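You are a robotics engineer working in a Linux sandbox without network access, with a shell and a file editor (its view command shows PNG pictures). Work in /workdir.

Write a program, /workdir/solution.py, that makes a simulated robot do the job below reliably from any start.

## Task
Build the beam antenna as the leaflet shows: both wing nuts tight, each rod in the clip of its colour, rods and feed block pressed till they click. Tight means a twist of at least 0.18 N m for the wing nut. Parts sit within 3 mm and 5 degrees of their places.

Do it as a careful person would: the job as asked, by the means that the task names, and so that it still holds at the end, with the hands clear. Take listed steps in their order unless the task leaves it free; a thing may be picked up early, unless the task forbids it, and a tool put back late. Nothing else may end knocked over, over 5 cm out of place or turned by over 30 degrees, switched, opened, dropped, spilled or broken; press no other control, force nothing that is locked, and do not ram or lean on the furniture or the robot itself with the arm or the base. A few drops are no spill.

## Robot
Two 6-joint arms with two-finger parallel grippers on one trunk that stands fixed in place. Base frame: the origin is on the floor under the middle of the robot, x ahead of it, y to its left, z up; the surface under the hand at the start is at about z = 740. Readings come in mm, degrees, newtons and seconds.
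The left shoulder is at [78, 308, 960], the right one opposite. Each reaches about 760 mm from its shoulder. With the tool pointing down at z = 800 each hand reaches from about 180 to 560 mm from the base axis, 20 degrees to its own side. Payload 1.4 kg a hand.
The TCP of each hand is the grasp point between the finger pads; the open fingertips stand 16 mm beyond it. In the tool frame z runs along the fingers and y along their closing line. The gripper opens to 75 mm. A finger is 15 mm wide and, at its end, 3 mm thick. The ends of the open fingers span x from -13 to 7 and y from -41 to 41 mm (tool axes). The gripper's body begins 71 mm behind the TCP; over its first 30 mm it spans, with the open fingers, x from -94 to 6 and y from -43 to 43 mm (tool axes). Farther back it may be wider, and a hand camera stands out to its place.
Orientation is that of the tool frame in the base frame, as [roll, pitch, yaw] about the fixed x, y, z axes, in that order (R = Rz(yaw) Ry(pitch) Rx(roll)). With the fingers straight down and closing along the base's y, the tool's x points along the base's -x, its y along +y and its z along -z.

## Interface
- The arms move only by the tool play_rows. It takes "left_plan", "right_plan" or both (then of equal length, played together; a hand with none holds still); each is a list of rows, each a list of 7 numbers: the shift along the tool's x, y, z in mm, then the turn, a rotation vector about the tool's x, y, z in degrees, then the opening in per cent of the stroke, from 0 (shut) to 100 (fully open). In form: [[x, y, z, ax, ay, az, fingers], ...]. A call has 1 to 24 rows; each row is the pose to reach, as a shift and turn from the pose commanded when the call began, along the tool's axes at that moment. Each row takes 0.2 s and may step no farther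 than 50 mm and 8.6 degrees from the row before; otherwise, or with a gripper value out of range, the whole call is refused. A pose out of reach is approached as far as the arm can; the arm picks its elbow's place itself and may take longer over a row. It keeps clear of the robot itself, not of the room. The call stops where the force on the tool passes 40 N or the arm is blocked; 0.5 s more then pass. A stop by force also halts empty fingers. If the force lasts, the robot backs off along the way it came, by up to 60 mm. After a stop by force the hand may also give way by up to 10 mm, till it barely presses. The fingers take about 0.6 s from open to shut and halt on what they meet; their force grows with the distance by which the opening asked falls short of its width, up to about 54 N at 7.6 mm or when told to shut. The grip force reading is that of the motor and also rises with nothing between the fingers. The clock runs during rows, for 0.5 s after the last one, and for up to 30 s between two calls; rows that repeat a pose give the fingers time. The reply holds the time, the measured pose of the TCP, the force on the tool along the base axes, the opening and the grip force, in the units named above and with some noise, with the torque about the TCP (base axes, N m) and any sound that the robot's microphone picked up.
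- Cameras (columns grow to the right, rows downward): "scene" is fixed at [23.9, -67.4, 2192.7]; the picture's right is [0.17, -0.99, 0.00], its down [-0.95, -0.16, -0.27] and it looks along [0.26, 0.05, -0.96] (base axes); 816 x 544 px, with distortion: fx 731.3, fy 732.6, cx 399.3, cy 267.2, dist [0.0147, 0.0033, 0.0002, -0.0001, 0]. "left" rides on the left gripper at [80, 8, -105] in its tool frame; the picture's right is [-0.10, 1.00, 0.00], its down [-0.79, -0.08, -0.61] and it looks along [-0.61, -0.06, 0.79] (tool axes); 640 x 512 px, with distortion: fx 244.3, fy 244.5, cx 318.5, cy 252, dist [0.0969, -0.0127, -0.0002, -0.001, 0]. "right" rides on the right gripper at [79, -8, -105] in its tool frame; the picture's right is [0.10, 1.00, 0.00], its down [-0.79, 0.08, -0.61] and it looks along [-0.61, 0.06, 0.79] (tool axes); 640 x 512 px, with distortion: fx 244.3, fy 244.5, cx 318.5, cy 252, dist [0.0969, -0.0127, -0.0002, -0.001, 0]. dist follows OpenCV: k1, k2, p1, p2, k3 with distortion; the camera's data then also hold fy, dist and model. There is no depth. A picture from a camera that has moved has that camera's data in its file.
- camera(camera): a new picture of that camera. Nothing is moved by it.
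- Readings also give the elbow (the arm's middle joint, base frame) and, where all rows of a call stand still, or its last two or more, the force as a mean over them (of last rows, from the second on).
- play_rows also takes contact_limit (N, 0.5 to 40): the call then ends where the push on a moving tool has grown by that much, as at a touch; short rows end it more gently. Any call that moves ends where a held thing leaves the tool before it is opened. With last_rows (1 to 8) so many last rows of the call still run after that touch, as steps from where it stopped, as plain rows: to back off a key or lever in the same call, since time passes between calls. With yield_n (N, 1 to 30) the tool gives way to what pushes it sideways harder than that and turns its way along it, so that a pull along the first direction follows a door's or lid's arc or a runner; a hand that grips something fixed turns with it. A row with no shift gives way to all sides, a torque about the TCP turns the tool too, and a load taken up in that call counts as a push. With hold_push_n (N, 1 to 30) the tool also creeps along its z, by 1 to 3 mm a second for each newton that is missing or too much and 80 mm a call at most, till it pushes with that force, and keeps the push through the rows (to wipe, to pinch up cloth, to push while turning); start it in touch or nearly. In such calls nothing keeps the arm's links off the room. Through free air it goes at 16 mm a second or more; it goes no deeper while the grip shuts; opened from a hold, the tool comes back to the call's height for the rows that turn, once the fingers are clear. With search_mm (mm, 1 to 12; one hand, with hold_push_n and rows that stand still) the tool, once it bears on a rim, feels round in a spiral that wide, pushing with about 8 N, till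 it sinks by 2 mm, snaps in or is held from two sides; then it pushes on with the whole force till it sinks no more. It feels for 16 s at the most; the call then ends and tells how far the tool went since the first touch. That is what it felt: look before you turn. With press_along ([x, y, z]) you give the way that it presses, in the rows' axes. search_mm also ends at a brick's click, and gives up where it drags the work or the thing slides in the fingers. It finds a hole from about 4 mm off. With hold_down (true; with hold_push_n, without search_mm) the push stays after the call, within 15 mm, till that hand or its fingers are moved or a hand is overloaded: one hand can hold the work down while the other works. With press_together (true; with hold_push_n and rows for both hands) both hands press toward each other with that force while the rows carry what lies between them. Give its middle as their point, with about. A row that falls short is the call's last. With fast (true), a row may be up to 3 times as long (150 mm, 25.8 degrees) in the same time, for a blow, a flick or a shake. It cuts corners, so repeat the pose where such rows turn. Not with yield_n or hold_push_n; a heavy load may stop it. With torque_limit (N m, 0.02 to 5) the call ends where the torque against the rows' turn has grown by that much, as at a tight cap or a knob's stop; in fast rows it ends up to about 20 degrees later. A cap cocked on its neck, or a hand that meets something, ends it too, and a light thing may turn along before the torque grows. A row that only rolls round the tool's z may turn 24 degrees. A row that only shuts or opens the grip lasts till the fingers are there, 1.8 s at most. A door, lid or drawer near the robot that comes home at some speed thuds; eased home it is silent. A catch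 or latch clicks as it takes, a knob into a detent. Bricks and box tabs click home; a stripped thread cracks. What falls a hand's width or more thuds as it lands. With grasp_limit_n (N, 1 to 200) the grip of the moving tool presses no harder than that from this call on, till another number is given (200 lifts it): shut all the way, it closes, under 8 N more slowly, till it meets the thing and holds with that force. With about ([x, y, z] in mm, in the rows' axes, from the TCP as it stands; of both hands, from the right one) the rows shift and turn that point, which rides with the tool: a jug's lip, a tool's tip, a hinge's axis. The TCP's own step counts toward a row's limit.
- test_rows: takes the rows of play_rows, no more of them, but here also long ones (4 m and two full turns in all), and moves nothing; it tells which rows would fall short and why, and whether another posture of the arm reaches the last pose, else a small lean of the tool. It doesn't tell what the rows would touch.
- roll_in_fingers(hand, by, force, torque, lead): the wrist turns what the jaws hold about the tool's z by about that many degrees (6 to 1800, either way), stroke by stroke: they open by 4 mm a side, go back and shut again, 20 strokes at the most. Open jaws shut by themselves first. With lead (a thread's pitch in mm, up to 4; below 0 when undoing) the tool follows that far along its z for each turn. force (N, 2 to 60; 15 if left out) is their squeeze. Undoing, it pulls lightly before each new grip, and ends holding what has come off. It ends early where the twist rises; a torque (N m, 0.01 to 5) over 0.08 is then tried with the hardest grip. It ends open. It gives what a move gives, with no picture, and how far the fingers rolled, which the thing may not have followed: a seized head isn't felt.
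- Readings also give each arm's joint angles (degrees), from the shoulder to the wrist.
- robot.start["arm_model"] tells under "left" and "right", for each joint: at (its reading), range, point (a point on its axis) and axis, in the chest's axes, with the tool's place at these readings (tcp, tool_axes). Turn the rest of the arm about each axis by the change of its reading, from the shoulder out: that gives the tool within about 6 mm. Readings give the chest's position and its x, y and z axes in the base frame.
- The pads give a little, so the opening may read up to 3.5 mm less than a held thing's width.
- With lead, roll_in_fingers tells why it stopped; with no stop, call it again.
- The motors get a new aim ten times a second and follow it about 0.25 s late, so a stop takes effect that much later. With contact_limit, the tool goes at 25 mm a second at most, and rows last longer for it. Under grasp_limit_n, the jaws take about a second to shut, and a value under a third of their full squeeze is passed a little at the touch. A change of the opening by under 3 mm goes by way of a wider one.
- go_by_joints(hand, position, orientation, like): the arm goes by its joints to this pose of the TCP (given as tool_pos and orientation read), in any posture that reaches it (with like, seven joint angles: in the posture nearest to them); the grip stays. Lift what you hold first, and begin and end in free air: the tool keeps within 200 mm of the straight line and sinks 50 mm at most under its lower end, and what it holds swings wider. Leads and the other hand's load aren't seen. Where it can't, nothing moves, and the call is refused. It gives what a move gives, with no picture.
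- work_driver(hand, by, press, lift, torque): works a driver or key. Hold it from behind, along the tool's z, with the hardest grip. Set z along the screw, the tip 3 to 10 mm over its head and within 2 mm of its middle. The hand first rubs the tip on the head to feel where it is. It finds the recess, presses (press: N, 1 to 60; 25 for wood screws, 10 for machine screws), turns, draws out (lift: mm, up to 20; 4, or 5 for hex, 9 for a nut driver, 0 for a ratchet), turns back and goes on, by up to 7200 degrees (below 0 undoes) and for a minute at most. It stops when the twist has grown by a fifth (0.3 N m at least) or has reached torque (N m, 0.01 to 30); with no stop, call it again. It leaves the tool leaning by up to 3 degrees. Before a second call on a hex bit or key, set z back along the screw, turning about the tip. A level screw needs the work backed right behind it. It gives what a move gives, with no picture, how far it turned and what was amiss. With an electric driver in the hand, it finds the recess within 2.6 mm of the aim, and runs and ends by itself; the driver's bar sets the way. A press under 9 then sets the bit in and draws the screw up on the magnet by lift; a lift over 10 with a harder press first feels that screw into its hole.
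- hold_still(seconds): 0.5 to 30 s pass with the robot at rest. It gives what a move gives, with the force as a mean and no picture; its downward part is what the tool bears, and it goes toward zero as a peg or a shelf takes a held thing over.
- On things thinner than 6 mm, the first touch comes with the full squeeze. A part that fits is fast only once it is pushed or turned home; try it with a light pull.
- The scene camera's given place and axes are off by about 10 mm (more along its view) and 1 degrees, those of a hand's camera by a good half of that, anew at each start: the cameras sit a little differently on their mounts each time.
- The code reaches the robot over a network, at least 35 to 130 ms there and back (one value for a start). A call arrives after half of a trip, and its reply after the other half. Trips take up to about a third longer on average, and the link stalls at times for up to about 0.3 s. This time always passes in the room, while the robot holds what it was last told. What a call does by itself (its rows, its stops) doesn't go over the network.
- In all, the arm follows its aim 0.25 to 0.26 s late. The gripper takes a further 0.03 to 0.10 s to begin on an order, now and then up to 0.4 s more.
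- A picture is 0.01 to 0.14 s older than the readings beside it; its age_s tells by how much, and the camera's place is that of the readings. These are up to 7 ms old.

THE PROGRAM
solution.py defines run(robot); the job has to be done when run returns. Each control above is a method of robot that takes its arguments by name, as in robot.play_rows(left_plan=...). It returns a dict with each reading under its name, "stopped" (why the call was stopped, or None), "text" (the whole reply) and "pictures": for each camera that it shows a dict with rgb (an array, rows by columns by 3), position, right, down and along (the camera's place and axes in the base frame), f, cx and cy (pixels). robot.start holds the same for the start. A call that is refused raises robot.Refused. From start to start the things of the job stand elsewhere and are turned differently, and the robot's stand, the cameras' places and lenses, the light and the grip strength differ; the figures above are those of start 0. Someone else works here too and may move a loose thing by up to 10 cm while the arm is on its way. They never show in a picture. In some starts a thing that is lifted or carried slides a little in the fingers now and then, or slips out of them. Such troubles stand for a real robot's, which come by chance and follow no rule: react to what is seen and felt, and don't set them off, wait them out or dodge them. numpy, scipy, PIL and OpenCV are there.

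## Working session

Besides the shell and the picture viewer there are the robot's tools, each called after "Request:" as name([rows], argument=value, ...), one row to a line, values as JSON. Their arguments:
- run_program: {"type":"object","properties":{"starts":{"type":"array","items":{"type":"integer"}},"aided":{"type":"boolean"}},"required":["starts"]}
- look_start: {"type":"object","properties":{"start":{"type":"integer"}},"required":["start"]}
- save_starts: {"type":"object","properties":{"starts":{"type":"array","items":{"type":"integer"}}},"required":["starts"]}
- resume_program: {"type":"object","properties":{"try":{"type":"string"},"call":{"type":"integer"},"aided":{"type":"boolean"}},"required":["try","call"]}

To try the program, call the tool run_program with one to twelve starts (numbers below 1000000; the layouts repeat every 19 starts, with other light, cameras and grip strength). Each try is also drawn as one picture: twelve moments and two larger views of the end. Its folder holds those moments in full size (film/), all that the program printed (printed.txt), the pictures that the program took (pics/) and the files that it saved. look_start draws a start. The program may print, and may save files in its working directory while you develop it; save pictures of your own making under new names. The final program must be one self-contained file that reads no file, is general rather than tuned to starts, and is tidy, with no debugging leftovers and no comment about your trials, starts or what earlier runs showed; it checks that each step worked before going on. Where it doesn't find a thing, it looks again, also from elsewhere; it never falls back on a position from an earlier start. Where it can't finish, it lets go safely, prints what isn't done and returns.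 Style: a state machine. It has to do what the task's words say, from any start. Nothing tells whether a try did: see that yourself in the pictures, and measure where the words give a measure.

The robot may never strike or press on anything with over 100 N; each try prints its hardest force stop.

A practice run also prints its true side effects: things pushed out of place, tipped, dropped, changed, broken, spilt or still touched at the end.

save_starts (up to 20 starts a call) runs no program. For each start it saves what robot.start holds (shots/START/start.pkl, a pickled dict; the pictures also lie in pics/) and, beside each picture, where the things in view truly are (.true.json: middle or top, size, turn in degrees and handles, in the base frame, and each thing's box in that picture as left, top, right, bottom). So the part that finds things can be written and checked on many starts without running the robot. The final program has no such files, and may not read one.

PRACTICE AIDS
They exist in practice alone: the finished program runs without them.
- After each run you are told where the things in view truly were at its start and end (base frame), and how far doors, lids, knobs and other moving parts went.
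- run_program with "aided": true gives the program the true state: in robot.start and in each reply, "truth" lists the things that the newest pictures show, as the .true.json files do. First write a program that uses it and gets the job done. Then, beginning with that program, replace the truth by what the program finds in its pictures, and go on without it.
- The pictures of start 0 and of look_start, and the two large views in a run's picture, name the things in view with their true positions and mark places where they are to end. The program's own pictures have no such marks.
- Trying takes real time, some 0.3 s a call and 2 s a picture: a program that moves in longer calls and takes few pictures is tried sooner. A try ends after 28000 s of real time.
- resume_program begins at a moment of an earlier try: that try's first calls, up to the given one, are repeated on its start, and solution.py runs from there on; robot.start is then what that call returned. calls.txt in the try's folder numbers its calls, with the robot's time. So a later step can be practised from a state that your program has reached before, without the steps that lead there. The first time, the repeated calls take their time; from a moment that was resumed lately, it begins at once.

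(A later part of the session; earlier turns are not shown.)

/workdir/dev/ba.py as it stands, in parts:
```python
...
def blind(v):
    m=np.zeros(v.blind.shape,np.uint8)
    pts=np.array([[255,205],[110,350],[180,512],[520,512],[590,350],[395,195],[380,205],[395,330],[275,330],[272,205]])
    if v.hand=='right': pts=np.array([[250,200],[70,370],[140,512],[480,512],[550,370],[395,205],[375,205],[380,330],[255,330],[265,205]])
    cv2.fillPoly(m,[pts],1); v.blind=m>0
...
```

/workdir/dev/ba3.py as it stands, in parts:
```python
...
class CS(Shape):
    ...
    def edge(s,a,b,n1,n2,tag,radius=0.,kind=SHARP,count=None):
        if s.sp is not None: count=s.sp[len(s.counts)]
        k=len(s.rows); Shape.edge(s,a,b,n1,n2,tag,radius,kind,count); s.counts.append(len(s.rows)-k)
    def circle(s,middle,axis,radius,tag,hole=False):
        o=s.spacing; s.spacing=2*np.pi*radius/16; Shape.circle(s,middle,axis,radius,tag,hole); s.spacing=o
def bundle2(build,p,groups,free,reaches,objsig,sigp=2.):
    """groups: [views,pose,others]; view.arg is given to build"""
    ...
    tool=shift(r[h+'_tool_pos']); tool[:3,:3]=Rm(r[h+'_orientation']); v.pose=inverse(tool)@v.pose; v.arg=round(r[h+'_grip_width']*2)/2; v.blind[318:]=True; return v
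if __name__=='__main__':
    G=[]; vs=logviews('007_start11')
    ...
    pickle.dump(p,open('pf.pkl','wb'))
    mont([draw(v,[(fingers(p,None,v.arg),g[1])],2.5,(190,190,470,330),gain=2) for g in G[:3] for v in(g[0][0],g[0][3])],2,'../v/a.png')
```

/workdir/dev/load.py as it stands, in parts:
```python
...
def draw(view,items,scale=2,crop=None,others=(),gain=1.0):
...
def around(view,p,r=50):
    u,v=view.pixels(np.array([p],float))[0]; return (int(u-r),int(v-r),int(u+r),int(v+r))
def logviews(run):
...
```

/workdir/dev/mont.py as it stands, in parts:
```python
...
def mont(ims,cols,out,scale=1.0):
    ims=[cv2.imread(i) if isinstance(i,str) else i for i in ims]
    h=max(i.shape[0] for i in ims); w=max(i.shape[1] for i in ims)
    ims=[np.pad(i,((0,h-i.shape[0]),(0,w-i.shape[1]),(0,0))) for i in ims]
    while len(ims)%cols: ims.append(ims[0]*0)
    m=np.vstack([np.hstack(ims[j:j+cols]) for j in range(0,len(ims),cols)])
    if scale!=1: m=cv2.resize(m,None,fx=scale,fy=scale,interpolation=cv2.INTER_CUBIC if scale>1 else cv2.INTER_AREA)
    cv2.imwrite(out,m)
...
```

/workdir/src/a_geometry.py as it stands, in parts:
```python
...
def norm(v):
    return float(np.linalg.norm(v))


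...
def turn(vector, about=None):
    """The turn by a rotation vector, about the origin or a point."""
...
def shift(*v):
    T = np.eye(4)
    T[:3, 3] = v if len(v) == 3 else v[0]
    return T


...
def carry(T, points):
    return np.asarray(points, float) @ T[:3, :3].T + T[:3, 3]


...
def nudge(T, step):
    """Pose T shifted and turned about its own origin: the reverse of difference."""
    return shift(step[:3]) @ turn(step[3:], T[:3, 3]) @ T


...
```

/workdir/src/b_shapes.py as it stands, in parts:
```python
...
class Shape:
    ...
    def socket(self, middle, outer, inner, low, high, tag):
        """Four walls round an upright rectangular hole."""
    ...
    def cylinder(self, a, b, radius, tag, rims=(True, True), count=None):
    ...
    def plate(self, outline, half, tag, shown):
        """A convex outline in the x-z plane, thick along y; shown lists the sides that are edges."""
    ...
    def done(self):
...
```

View /workdir/v/a.png

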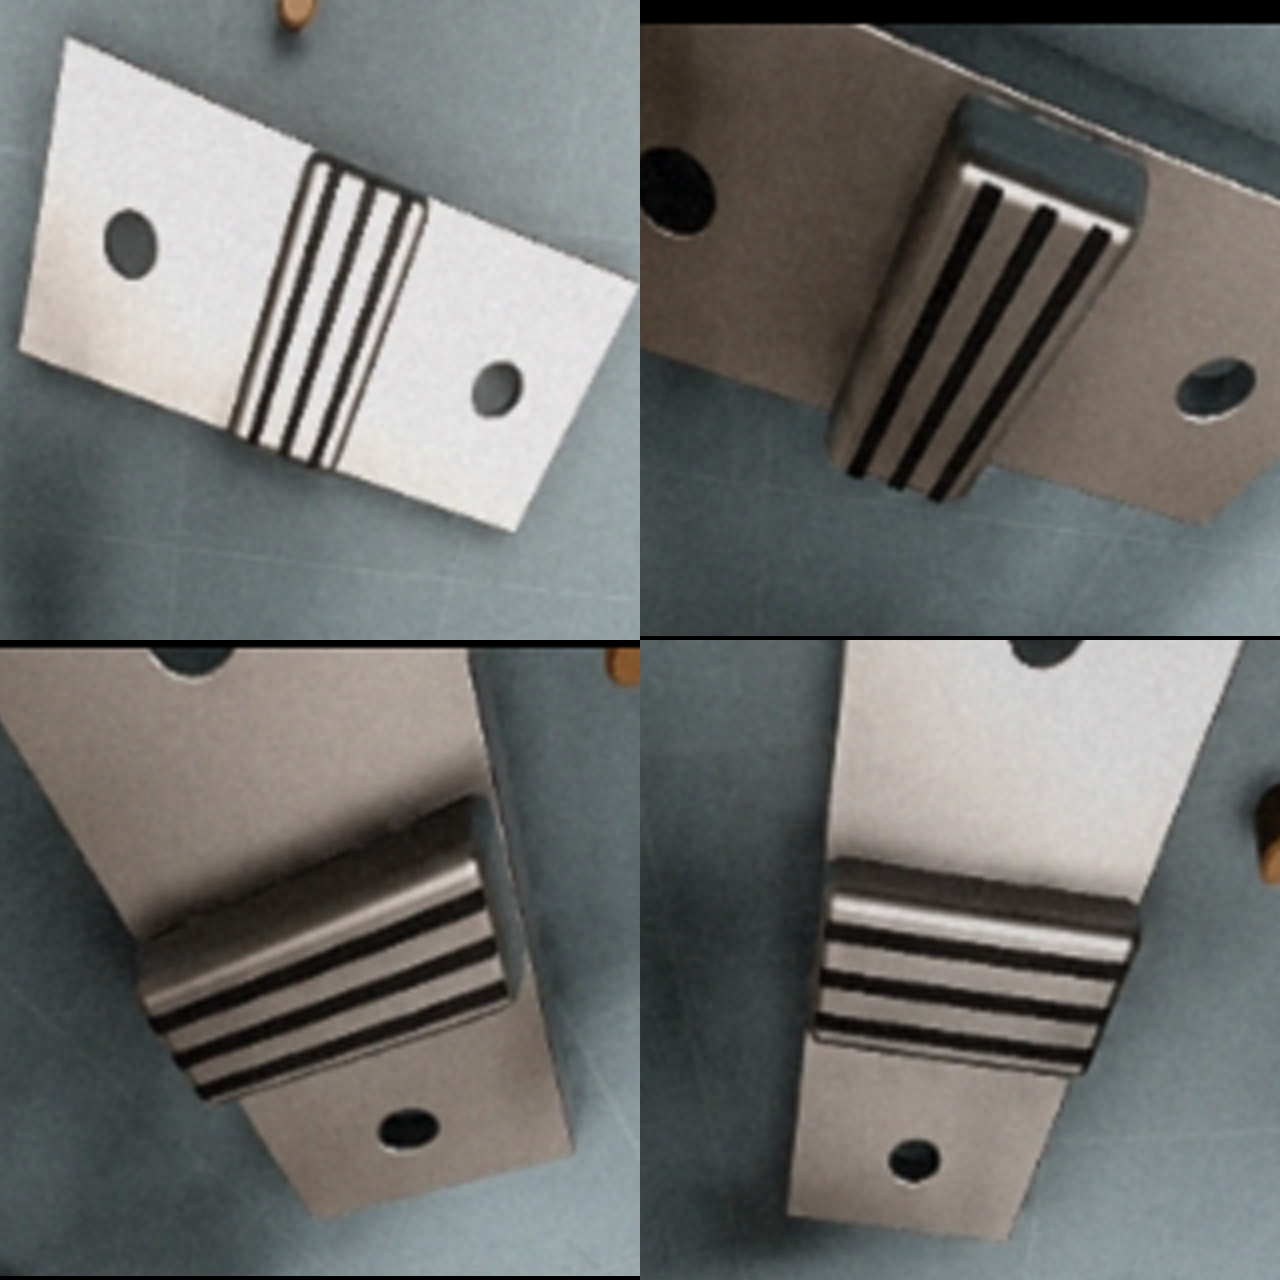

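View /workdir/v/b.png

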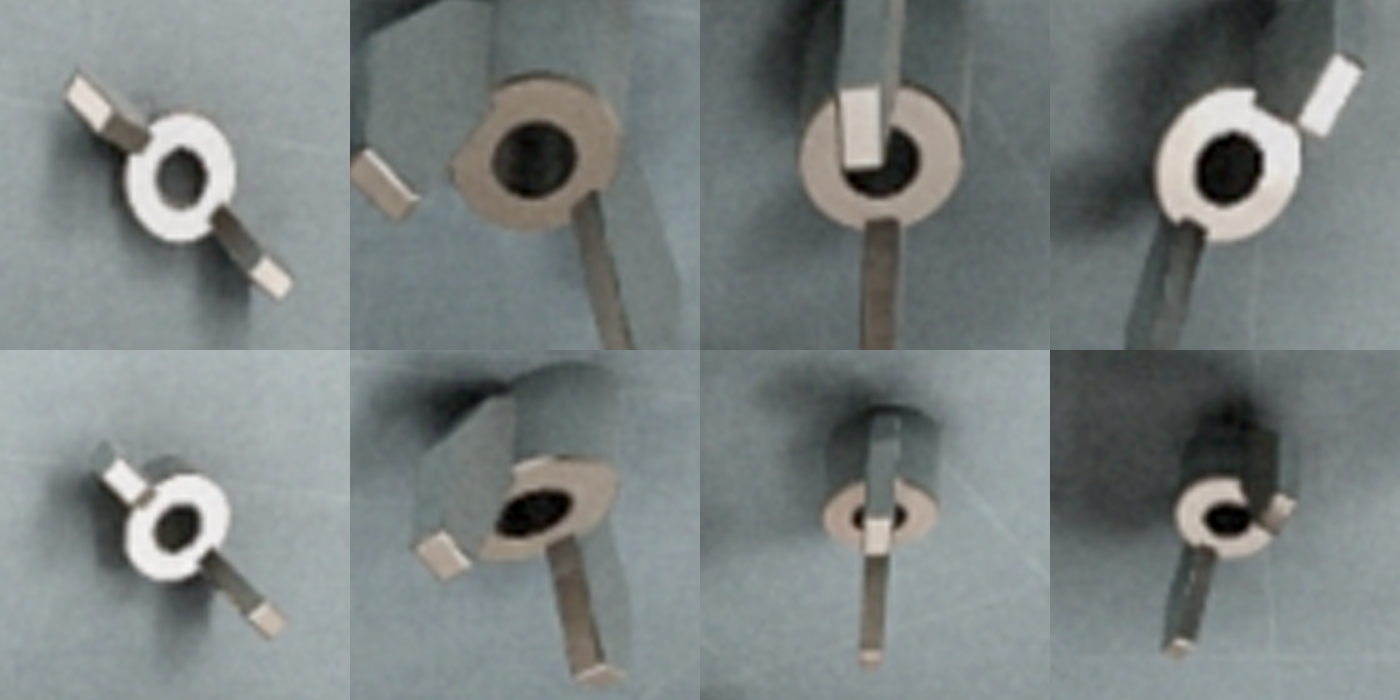

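```bash
cd /workdir/dev; cat > t1.py <<'E'
from ba3 import *
vs=logviews('005_start0')+logviews('004_start0')[:4]
for v,T in zip(vs,pickle.load(open('poses1.pkl','rb'))): v.pose=T; blind(v)
ims=[]
for i in (12,13,14): ims.append(draw(vs[i],[],3.5,around(vs[i],(565,-177,768),50),gain=1.3))
v2=logviews('005_start10'); v3=logviews('005_start2')
T={}
for s in (10,2):
    T[s]={}
    for t in json.load(open(f'../shots/{s}/pics/000_scene.true.json'))['things']: T[s].setdefault(t['name'],[]).append(t)
print(len(v2),len(v3))
for v in v2[:5]: ims.append(draw(v,[],3.5,around(v,T[10]['wing nut'][0]['centre'],50),gain=1.3))
for v in v2[5:]: ims.append(draw(v,[],3.5,around(v,T[10]['brown antenna rod'][0]['centre'],50),gain=1.3))
for v in v3[:4]: ims.append(draw(v,[],3.5,around(v,T[2]['purple feed block'][0]['centre'],50),gain=1.3))
mont(ims,4,'../v/b.png')
print(T[10]['wing nut'][0],T[10]['brown antenna rod'][0],T[2]['purple feed block'][0])
E
python3 -c "
import json
print(json.load(open('../shots/0/pics/000_scene.true.json')).keys())"; python3 t1.py
```

```text
dict_keys(['time_s', 'things'])
9 7
{'name': 'wing nut', 'centre': [249.0, 83.0, 745.0], 'size': [32.0, 12.0, 20.0], 'yaw': 121.0, 'tilt': 113, 'foot_top_z': [736.0, 755.0], 'box': [344, 282, 357, 292]} {'name': 'brown antenna rod', 'centre': [291.0, 365.0, 762.0], 'size': [20.0, 154.0, 24.0], 'yaw': 21.0, 'tilt': 90, 'foot_top_z': [752.0, 772.0], 'box': [279, 208, 325, 228]} {'name': 'purple feed block', 'centre': [558.0, -491.0, 762.0], 'size': [20.0, 30.0, 31.0], 'yaw': 133.0, 'tilt': 90, 'foot_top_z': [752.0, 772.0], 'box': [495, 328, 509, 343]}
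```

View /workdir/v/b.png

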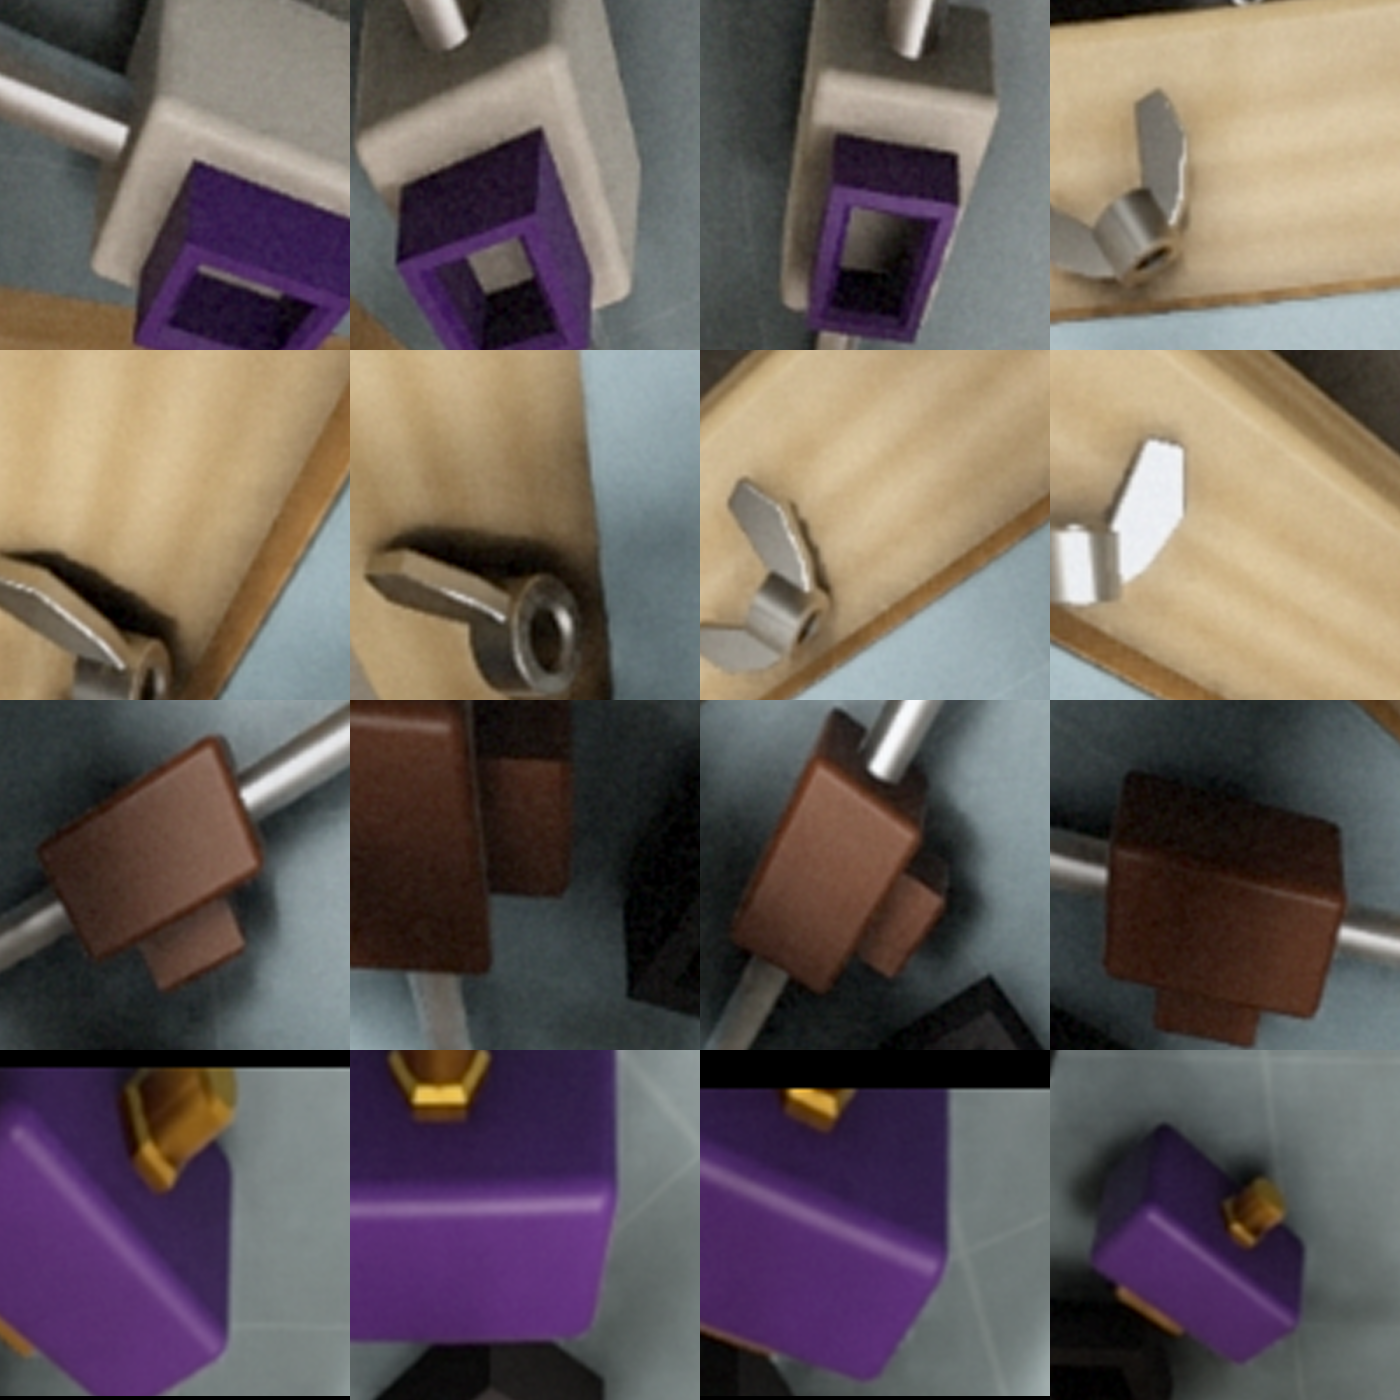

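```bash
cd /workdir/dev; cat > ba4.py <<'E'
from ba3 import *
def truth(s):
    T={}
    for t in json.load(open(f'../shots/{s}/pics/000_scene.true.json'))['things']: T.setdefault(t['name'],[]).append(t)
    return T
RP=dict(hx=10,hy=14,hz0=8,hz1=24,r=1.2,px=5,py=6,bz=16,br=2.5,sx=6,sy=9,six=4,siy=6.5,sz=32,sz0=24)
def rodm(p,sp,a):
    g=type('P',(),p); s=CS(1.5,sp); L,white=a
    s.box((-g.hx,-g.hy,g.hz0),(g.hx,g.hy,g.hz1),'hub',g.r)
    s.box((-g.px,-g.py,0),(g.px,g.py,g.hz0+.5),'plug')
    s.spacing=3
    for k in(-1,1): s.cylinder((0,k*g.hy,g.bz),(0,k*L/2,g.bz),g.br,'bar',(False,True))
    s.spacing=1.5
    if white: s.socket((0,0),(g.sx,g.sy),(g.six,g.siy),g.hz1,g.sz,'socket')
    return s.done()
NP=dict(r=6,h=9,b=2.8,t=1.2,x0=5,z0=1.5,x1=10,z1=4,x2=16,z2=12,x3=15.5,z3=20,x4=11.5,z4=20,x5=5,z5=9)
def nutm(p,sp,a):
    g=type('P',(),p); s=CS(1.0,sp)
    s.cylinder((0,0,0),(0,0,g.h),g.r,'body')
    s.circle(np.array([0,0,g.h]),Z,g.b,'bore',True); s.circle(np.zeros(3),-Z,g.b,'bore',True)
    for k in(-1,1): s.plate([(k*p[f'x{i}'],p[f'z{i}']) for i in range(6)],g.t,'wing',range(5))
    return s.done()
BP=dict(l=42,w=18,t=3,hx=29,hr=3.2,sl=7,sw=17.5,sz=11.5,sr=1.5,d=4,dw=.8,dl=17,dz=12)
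def brm(p,sp,a):
    g=type('P',(),p); s=CS(2,sp)
    s.box((-g.l,-g.w,0),(g.l,g.w,g.t),'plate')
    for k in(-1,1): s.circle(np.array([k*g.hx,0,g.t]),Z,g.hr,'hole',True)
    s.box((-g.sl,-g.sw,g.t-g.sr),(g.sl,g.sw,g.sz),'saddle',g.sr,foot=False)
    for x in(-g.d,0,g.d):
        for k in(-1,1): s.edge((x+k*g.dw,-g.dl,g.dz),(x+k*g.dw,g.dl,g.dz),Z,Z,'stripe')
    return s.done()
FB=dict(x=10,y=15,z0=7,z1=23,r=1.5,px=3.5,py=6,qr=2.7,qz=31,qy=0)
def fbm(p,sp,a):
    g=type('P',(),p); s=CS(1.5,sp)
    s.box((-g.x,-g.y,g.z0),(g.x,g.y,g.z1),'body',g.r); s.box((-g.px,-g.py,0),(g.px,g.py,g.z0+.5),'plug')
    s.cylinder((0,g.qy,g.z1),(0,g.qy,g.qz),g.qr,'post',(False,True))
    return s.done()
def search(F,T0,v,n=40,sig=(5,5,5,8,8,8),c=(0,0,12)):
    rng=np.random.default_rng(0); best=None
    for k in range(n):
        T=nudge(T0@shift(c),rng.normal(size=6)*sig*(k>0))@shift(-np.array(c))
        r=fit(F,T,v,[8,8,8,10,10,10],(12,8,5,3,2))
        if best is None or r[1]>best[1]: best=r
    return best
vs=logviews('005_start0')+logviews('004_start0')[:4]
for v,T in zip(vs,pickle.load(open('poses1.pkl','rb'))): v.pose=T; blind(v)
v2=logviews('005_start10'); v3=logviews('005_start2')
for v in v2+v3: blind(v)
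if __name__=='__main__':
    # bracket
    T=shift(349,-61,752)@turn([0,0,78]); F=brm(BP,None,None)
    G=[[[v],fit(F,T,[v],[3,3,.3,.5,.5,3],(12,8,5,3))[0],()] for v in vs[:4]]
    G=[[vs[:4],G[0][1],()]]
    p=bundle2(brm,BP,G,list(BP),(6,5,4,3,3,2,2),[2,2,.1,.2,.2,2]); print(G[0][1][:3,3])
    F=brm(p,None,None); ims=[draw(v,[(F,G[0][1])],2,around(v,(349,-61,758),90)) for v in vs[:4]]
    # nut
    F=nutm(NP,None,None); T=shift(389,-168,752)@turn([0,0,59])
    G=[[[v],fit(F,T,[v],[1,1,.3,.5,.5,3],(8,5,3))[0],()] for v in vs[4:12]]
    for v in v2[:5]:
        b=max((search(F,shift(249,83,745)@turn([0,0,121+k])@turn([113,0,0])@shift(0,0,-10),[v],60,(8,8,5,8,8,8),(0,0,10)) for k in(0,180)),key=lambda r:r[1]); print(b[1]); G.append([[v],b[0],()])
    p=bundle2(nutm,NP,G,[k for k in NP if k not in('r','x0','x5')],(6,5,4,3,3,2,2),[2,2,1,1,1,2],1.5)
    F=nutm(p,None,None); ims+=[draw(g[0][0],[(F,g[1])],4,around(g[0][0],carry(g[1],[0,0,10]),45)) for g in G[:4]+G[8:]]
    mont(ims,5,'../v/a.png')
E
python3 ba4.py
```

```text
0.685; 0.744; 0.786; 0.798; 0.796; 0.797; 0.798; 
l=42.28 w=17.78 t=4.27 hx=29.28 hr=3.66 sl=6.55 sw=16.54 sz=11.56(0.2) sr=-0.62(0.4) d=5.00 dw=0.00 dl=17.00(2.0) dz=12.24
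[349.1  -60.54 751.88]
0.7125771879285185
0.4050595843084094
0.6284738492487248
0.38335081598993864
0.34050216132448846
0.637; 0.65; 0.656; 0.661; 0.66; 0.66; 0.661; 
h=9.16 b=3.05 t=1.29 z0=1.45(0.2) x1=9.59(0.2) z1=4.05(0.2) x2=15.89 z2=11.27(0.2) x3=15.58 z3=19.09 x4=10.82 z4=19.66 z5=9.06(0.2)
```

View /workdir/v/a.png

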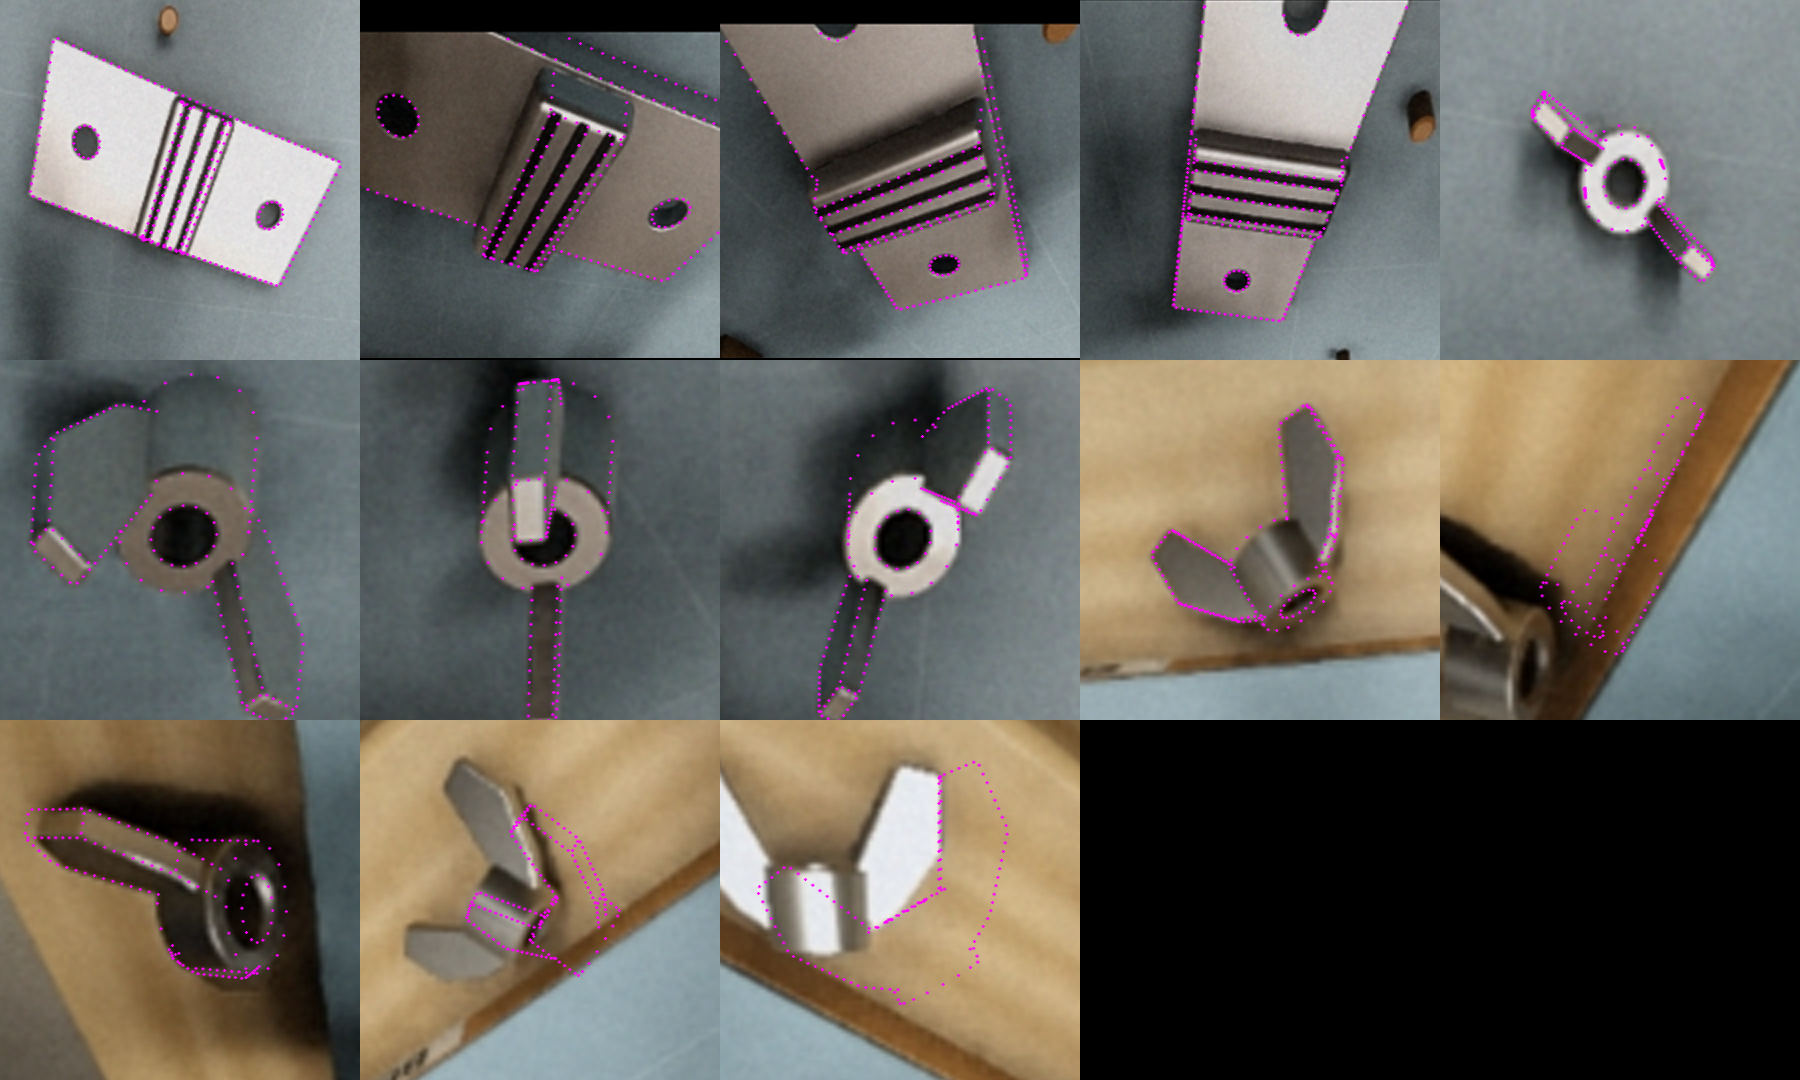

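```bash
cd /workdir/dev; cat > ba5.py <<'E'
from ba4 import *
BP.update(t=4,hr=3.6,sl=7,sw=17,sz=12,sr=1.5,d=4,dw=.8,dz=12.2)
T=shift(349.1,-60.54,751.9)@turn([0,0,78]); F=brm(BP,None,None)
G=[[vs[:4],fit(F,T,vs[:4],[3,3,.3,.5,.5,3],(4,3,2))[0],()]]
p=bundle2(brm,BP,G,[k for k in BP if k not in('dl','sr')],(3,2,2,2,2),[2,2,.1,.2,.2,2]); print(G[0][1][:3,3])
F=brm(p,None,None); ims=[draw(v,[(F,G[0][1])],2,around(v,(349,-61,758),90)) for v in vs[:4]]
G=[]
for v in vs[12:15]:
    v.arg=(164,True); b=search(rodm(RP,None,v.arg),shift(565,-177,752)@turn([0,0,167]),[v],20,(2,2,1,1,1,1)); print(b[1]); G.append([[v],b[0],()])
for v in v2[5:]:
    v.arg=(154,False); b=max((search(rodm(RP,None,v.arg),shift(291,365,762)@turn([0,0,21])@turn([0,k,0])@shift(0,0,-12),[v],60,(10,10,6,4,4,4)) for k in(-90,90)),key=lambda r:r[1]); print(b[1]); G.append([[v],b[0],()])
p=bundle2(rodm,RP,G,[k for k in RP if k not in('hx','sz0','r')],(5,4,3,3,2,2),[2,2,1,1,1,2],1.5)
ims+=[draw(g[0][0],[(rodm(p,None,g[0][0].arg),g[1])],2,around(g[0][0],carry(g[1],[0,0,15]),90),gain=1.3) for g in G]
G=[]
for v in v3[:4]:
    b=max((search(fbm(FB,None,None),shift(558,-491,762)@turn([0,0,133])@turn([0,k,0])@shift(0,0,-15),[v],60,(10,10,6,4,4,4)) for k in(-90,90)),key=lambda r:r[1]); print(b[1]); G.append([[v],b[0],()])
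p=bundle2(fbm,FB,G,[k for k in FB if k not in('x','r','qy')],(5,4,3,3,2,2),[2,2,1,1,1,2],1.5)
ims+=[draw(g[0][0],[(fbm(p,None,None),g[1])],2,around(g[0][0],carry(g[1],[0,0,15]),90),gain=1.3) for g in G]
mont(ims,5,'../v/a.png')
E
python3 ba5.py
```

```text
0.696; 0.688; 0.689; 0.688; 0.69; 
l=41.95 w=17.82 t=4.40 hx=28.98 hr=3.75 sl=7.51(0.2) sw=16.52 sz=12.71(0.3) d=4.13 dw=0.29 dz=12.35
[348.93 -61.06 751.97]
0.5475290995352875
0.5971059051965556
0.6892844942719972
0.6460724289668544
0.723237486424456
0.7098224139856845
0.611733008199948
0.672; 0.769; 0.775; 0.779; 0.791; 0.79; 
hy=13.95 hz0=7.89 hz1=23.59 px=5.90 py=6.92 bz=15.60 br=2.98 sx=6.88 sy=8.95 six=5.22 siy=7.22 sz=31.69
0.8265879470685366
0.9507346933474147
0.9130222409153266
0.7404004537660605
0.733; 0.769; 0.738; 0.744; 0.741; 0.737; 
y=14.97(0.2) z0=6.83(0.5) z1=22.68(0.4) px=4.06(0.5) py=6.17(0.2) qr=3.20 qz=30.37(0.5)
```

View /workdir/v/a.png

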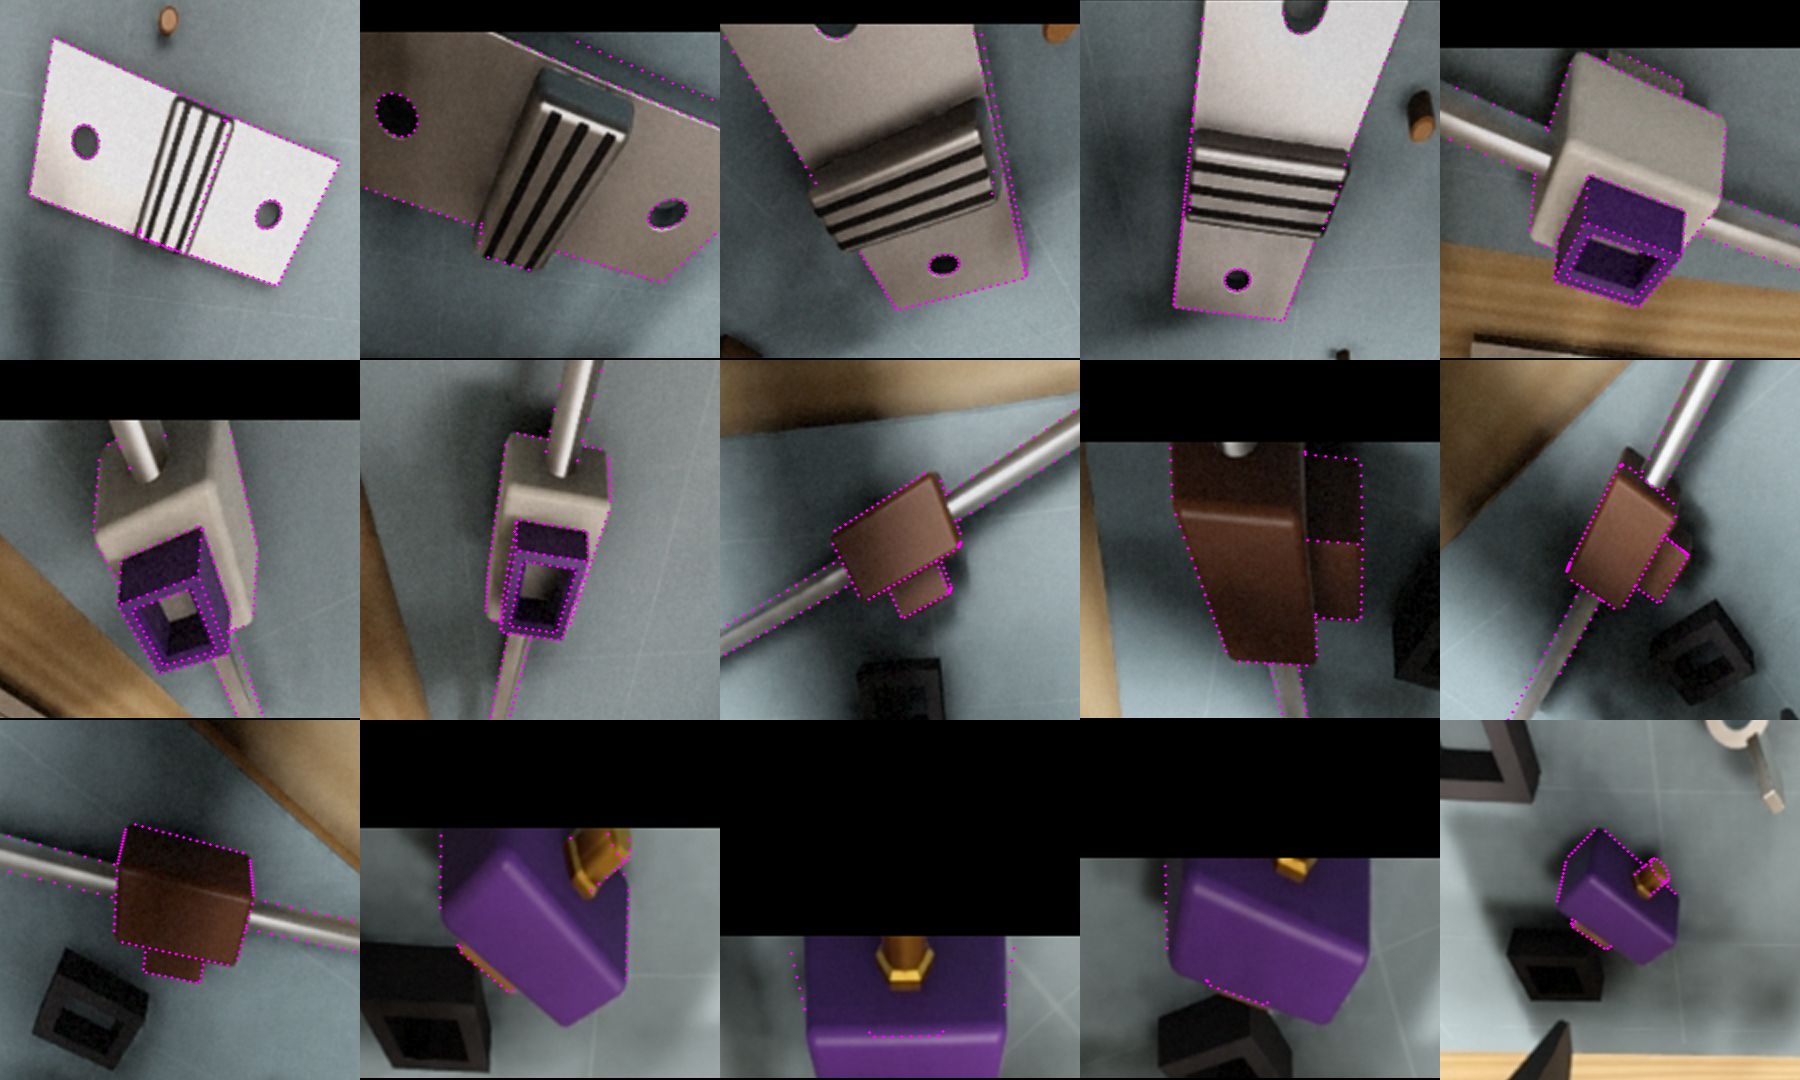

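```bash
cd /workdir/dev
cat > t1.py <<'E'
from ba4 import *
st=pickle.load(open('../shots/0/start.pkl','rb'))
for h in('left','right'):
    for k,v in st['arm_model'][h].items(): print(h,k,v)
for s in range(19):
    T=truth(s); T2=truth(s+19); b=np.array(T['antenna boom'][0]['centre']); 
    d=max(np.abs(np.array(T[k][0]['centre'])-T2[k][0]['centre']).max() for k in T if 'rod' in k and k in T2)
    print(s,b[:2],'stud dist',[round(norm([b[0]-60,b[1]+y-300])) for y in(218,160)],'diff',d, ' '.join(f"{k.split()[0][:3]}({t['centre'][0]:.0f},{t['centre'][1]:.0f},{t['tilt']})" for k in T if any(w in k for w in('rod','nut','brack','feed')) for t in T[k]))
E
python3 t1.py
```

```text
left at [-22.44, 6.06, 0.0, 97.2, 76.88, 90.6, -22.42]
left range [[-148.0, 173.0], [-88.0, 118.0], [0.0, 0.0], [2.0, 175.0], [-88.0, 88.0], [2.0, 178.0], [-118.0, 118.0]]
left point [[60.0, 300.0, -40.9], [78.5, 307.6, 0.0], [78.5, 307.6, 0.0], [104.3, 318.3, 262.5], [337.4, 414.5, 264.7], [373.7, 429.5, 190.6], [337.0, 414.8, 155.4]]
left axis [[0.0, 0.0, -1.0], [-0.3816, 0.9243, 0.0], [0.0, 0.0, 0.0], [-0.3816, 0.9243, 0.0], [-0.3816, 0.9243, 0.0], [0.9243, 0.3816, -0.0025], [0.0063, -0.0086, 0.9999]]
left slides [False, False, False, False, False, False, False]
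left tcp [292.2, 415.9, 24.7]
left tool_axes [[-1.0, -0.0002, 0.0063], [-0.0002, 1.0, 0.0086], [-0.0063, 0.0086, -0.9999]]
right at [15.54, 12.38, 0.0, 88.85, 78.33, 89.62, 15.55]
right range [[-148.0, 173.0], [-88.0, 118.0], [0.0, 0.0], [2.0, 175.0], [-88.0, 88.0], [2.0, 178.0], [-118.0, 118.0]]
right point [[60.0, -300.0, -40.9], [79.3, -294.6, 0.0], [79.3, -294.6, 0.0], [133.8, -279.5, 257.9], [376.6, -212.0, 269.0], [415.2, -201.2, 195.3], [377.3, -211.5, 159.7]]
right axis [[0.0, 0.0, 1.0], [-0.2679, 0.9635, 0.0], [0.0, 0.0, 0.0], [-0.2679, 0.9635, 0.0], [-0.2679, 0.9635, 0.0], [-0.9634, -0.2679, -0.0077], [0.0056, 0.0085, -0.9999]]
right slides [False, False, False, False, False, False, False]
right tcp [334.1, -210.4, 28.5]
right tool_axes [[-1.0, 0.0002, -0.0056], [0.0002, 1.0, 0.0085], [0.0056, 0.0085, -0.9999]]
0 [460. -30.] stud dist [415, 435] diff 0.0 mas(349,-61,0) bla(350,131,12) whi(565,-177,0) bro(536,197,0) red(492,-386,0) ora(305,249,0) yel(593,-388,0) gre(547,352,0) blu(382,-430,0) pur(369,-215,0) win(532,28,0) win(389,-168,0)
1 [ 560. -130.] stud dist [543, 568] diff 0.0 mas(425,64,0) bla(500,208,0) whi(421,-575,19) bro(723,187,0) red(536,-489,90) ora(395,236,0) yel(495,-307,0) gre(570,208,0) blu(349,-503,0) pur(665,-422,0) win(345,29,0) win(405,-354,0)
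2 [ 510. -180.] stud dist [521, 552] diff 0.0 mas(430,-113,0) bla(450,158,0) whi(329,-516,0) bro(545,150,0) red(449,-585,0) ora(697,145,90) yel(637,-187,0) gre(330,185,0) blu(393,-375,0) pur(558,-491,90) win(559,-173,0) win(514,-461,0)
3 [460. -80.] stud dist [432, 457] diff 0.0 mas(382,-5,0) bla(400,258,0) whi(627,-375,0) bro(559,118,0) red(356,-522,12) ora(334,234,13) yel(303,-344,0) gre(518,281,0) blu(401,-284,0) pur(359,-401,0) win(233,-329,0) win(401,95,0)
4 [560. -30.] stud dist [512, 528] diff 0.0 mas(370,168,0) bla(500,308,0) whi(530,-361,0) bro(627,182,0) red(376,-302,0) ora(401,295,0) yel(669,-395,0) gre(464,116,0) blu(467,-112,0) pur(388,-408,0) win(595,13,0) win(373,11,0)
5 [460.  20.] stud dist [405, 418] diff 0.0 mas(305,102,0) bla(580,237,0) whi(356,-390,0) bro(516,320,0) red(453,-386,0) ora(347,267,0) yel(613,-256,21) gre(470,358,0) blu(273,-219,0) pur(244,-347,0) win(524,-124,0) win(403,96,0)
6 [510. 220.] stud dist [471, 457] diff 0.0 mas(612,226,0) bla(404,534,0) whi(363,136,0) bro(559,540,0) red(551,-230,90) ora(376,420,180) yel(593,58,0) gre(292,547,0) blu(461,-77,0) pur(297,236,0) win(632,340,0) win(550,311,0)
7 [460. -30.] stud dist [415, 435] diff 0.0 mas(375,170,0) bla(406,340,90) whi(272,-197,0) bro(579,302,90) red(516,-293,0) ora(275,240,0) yel(596,-398,0) gre(470,308,0) blu(352,-445,0) pur(580,-214,0) win(329,71,0) win(412,-87,0)
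8 [ 460. -130.] stud dist [453, 483] diff 0.0 mas(368,6,0) bla(400,208,0) whi(252,-332,0) bro(581,266,0) red(587,-486,0) ora(296,168,0) yel(385,-552,0) gre(434,189,90) blu(415,-434,90) pur(287,-450,0) win(528,-113,0) win(246,-78,0)
9 [510.  20.] stud dist [454, 466] diff 0.0 mas(399,230,0) bla(407,381,88) whi(372,-188,0) bro(608,274,0) red(644,-341,0) ora(290,173,90) yel(463,-372,0) gre(587,391,0) blu(569,-127,0) pur(341,-392,0) win(629,78,0) win(446,168,0)
10 [460.  20.] stud dist [405, 418] diff 0.0 mas(371,-109,0) bla(552,261,0) whi(639,-366,90) bro(291,365,90) red(616,-243,12) ora(346,197,0) yel(241,-275,90) gre(459,413,0) blu(339,-214,0) pur(503,-135,0) win(249,83,113) win(515,-54,0)
11 [460. -80.] stud dist [432, 457] diff 0.0 mas(293,-111,0) bla(400,258,0) whi(330,-418,0) bro(268,246,0) red(486,-448,0) ora(330,258,0) yel(604,-396,0) gre(551,298,0) blu(397,-471,0) pur(552,-47,0) win(400,-280,0) win(585,12,0)
12 [ 510. -130.] stud dist [497, 525] diff 0.0 mas(387,-315,0) bla(629,71,0) whi(352,-441,0) bro(564,156,0) red(642,-507,0) ora(342,198,0) yel(611,-407,0) gre(424,223,0) blu(450,-468,0) pur(356,-546,0) win(422,-63,0) win(554,1,0)
13 [560.  70.] stud dist [500, 505] diff 0.0 mas(377,56,0) bla(343,371,0) whi(400,-244,0) bro(692,319,0) red(562,-338,0) ora(411,143,0) yel(633,-306,0) gre(528,415,0) blu(500,-268,0) pur(469,-60,0) win(475,-13,0) win(630,-92,0)
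14 [560. -30.] stud dist [512, 528] diff 0.0 mas(381,347,0) bla(500,308,0) whi(418,-402,0) bro(668,279,0) red(570,-368,0) ora(379,244,0) yel(462,-235,0) gre(424,112,8) blu(654,-228,0) pur(630,-13,0) win(455,-4,0) win(372,-118,0)
15 [510. -30.] stud dist [464, 481] diff 0.0 mas(304,-179,27) bla(408,255,0) whi(429,-424,0) bro(646,270,0) red(568,-196,0) ora(549,229,0) yel(578,-407,90) gre(398,144,90) blu(448,-270,0) pur(461,-162,0) win(578,27,0) win(292,165,90)Traceback (most recent call last):
  File "/workdir/dev/t1.py", line 6, in <module>
    T=truth(s); T2=truth(s+19); b=np.array(T['antenna boom'][0]['centre']);
                                           ~^^^^^^^^^^^^^^^^
KeyError: 'antenna boom'
```

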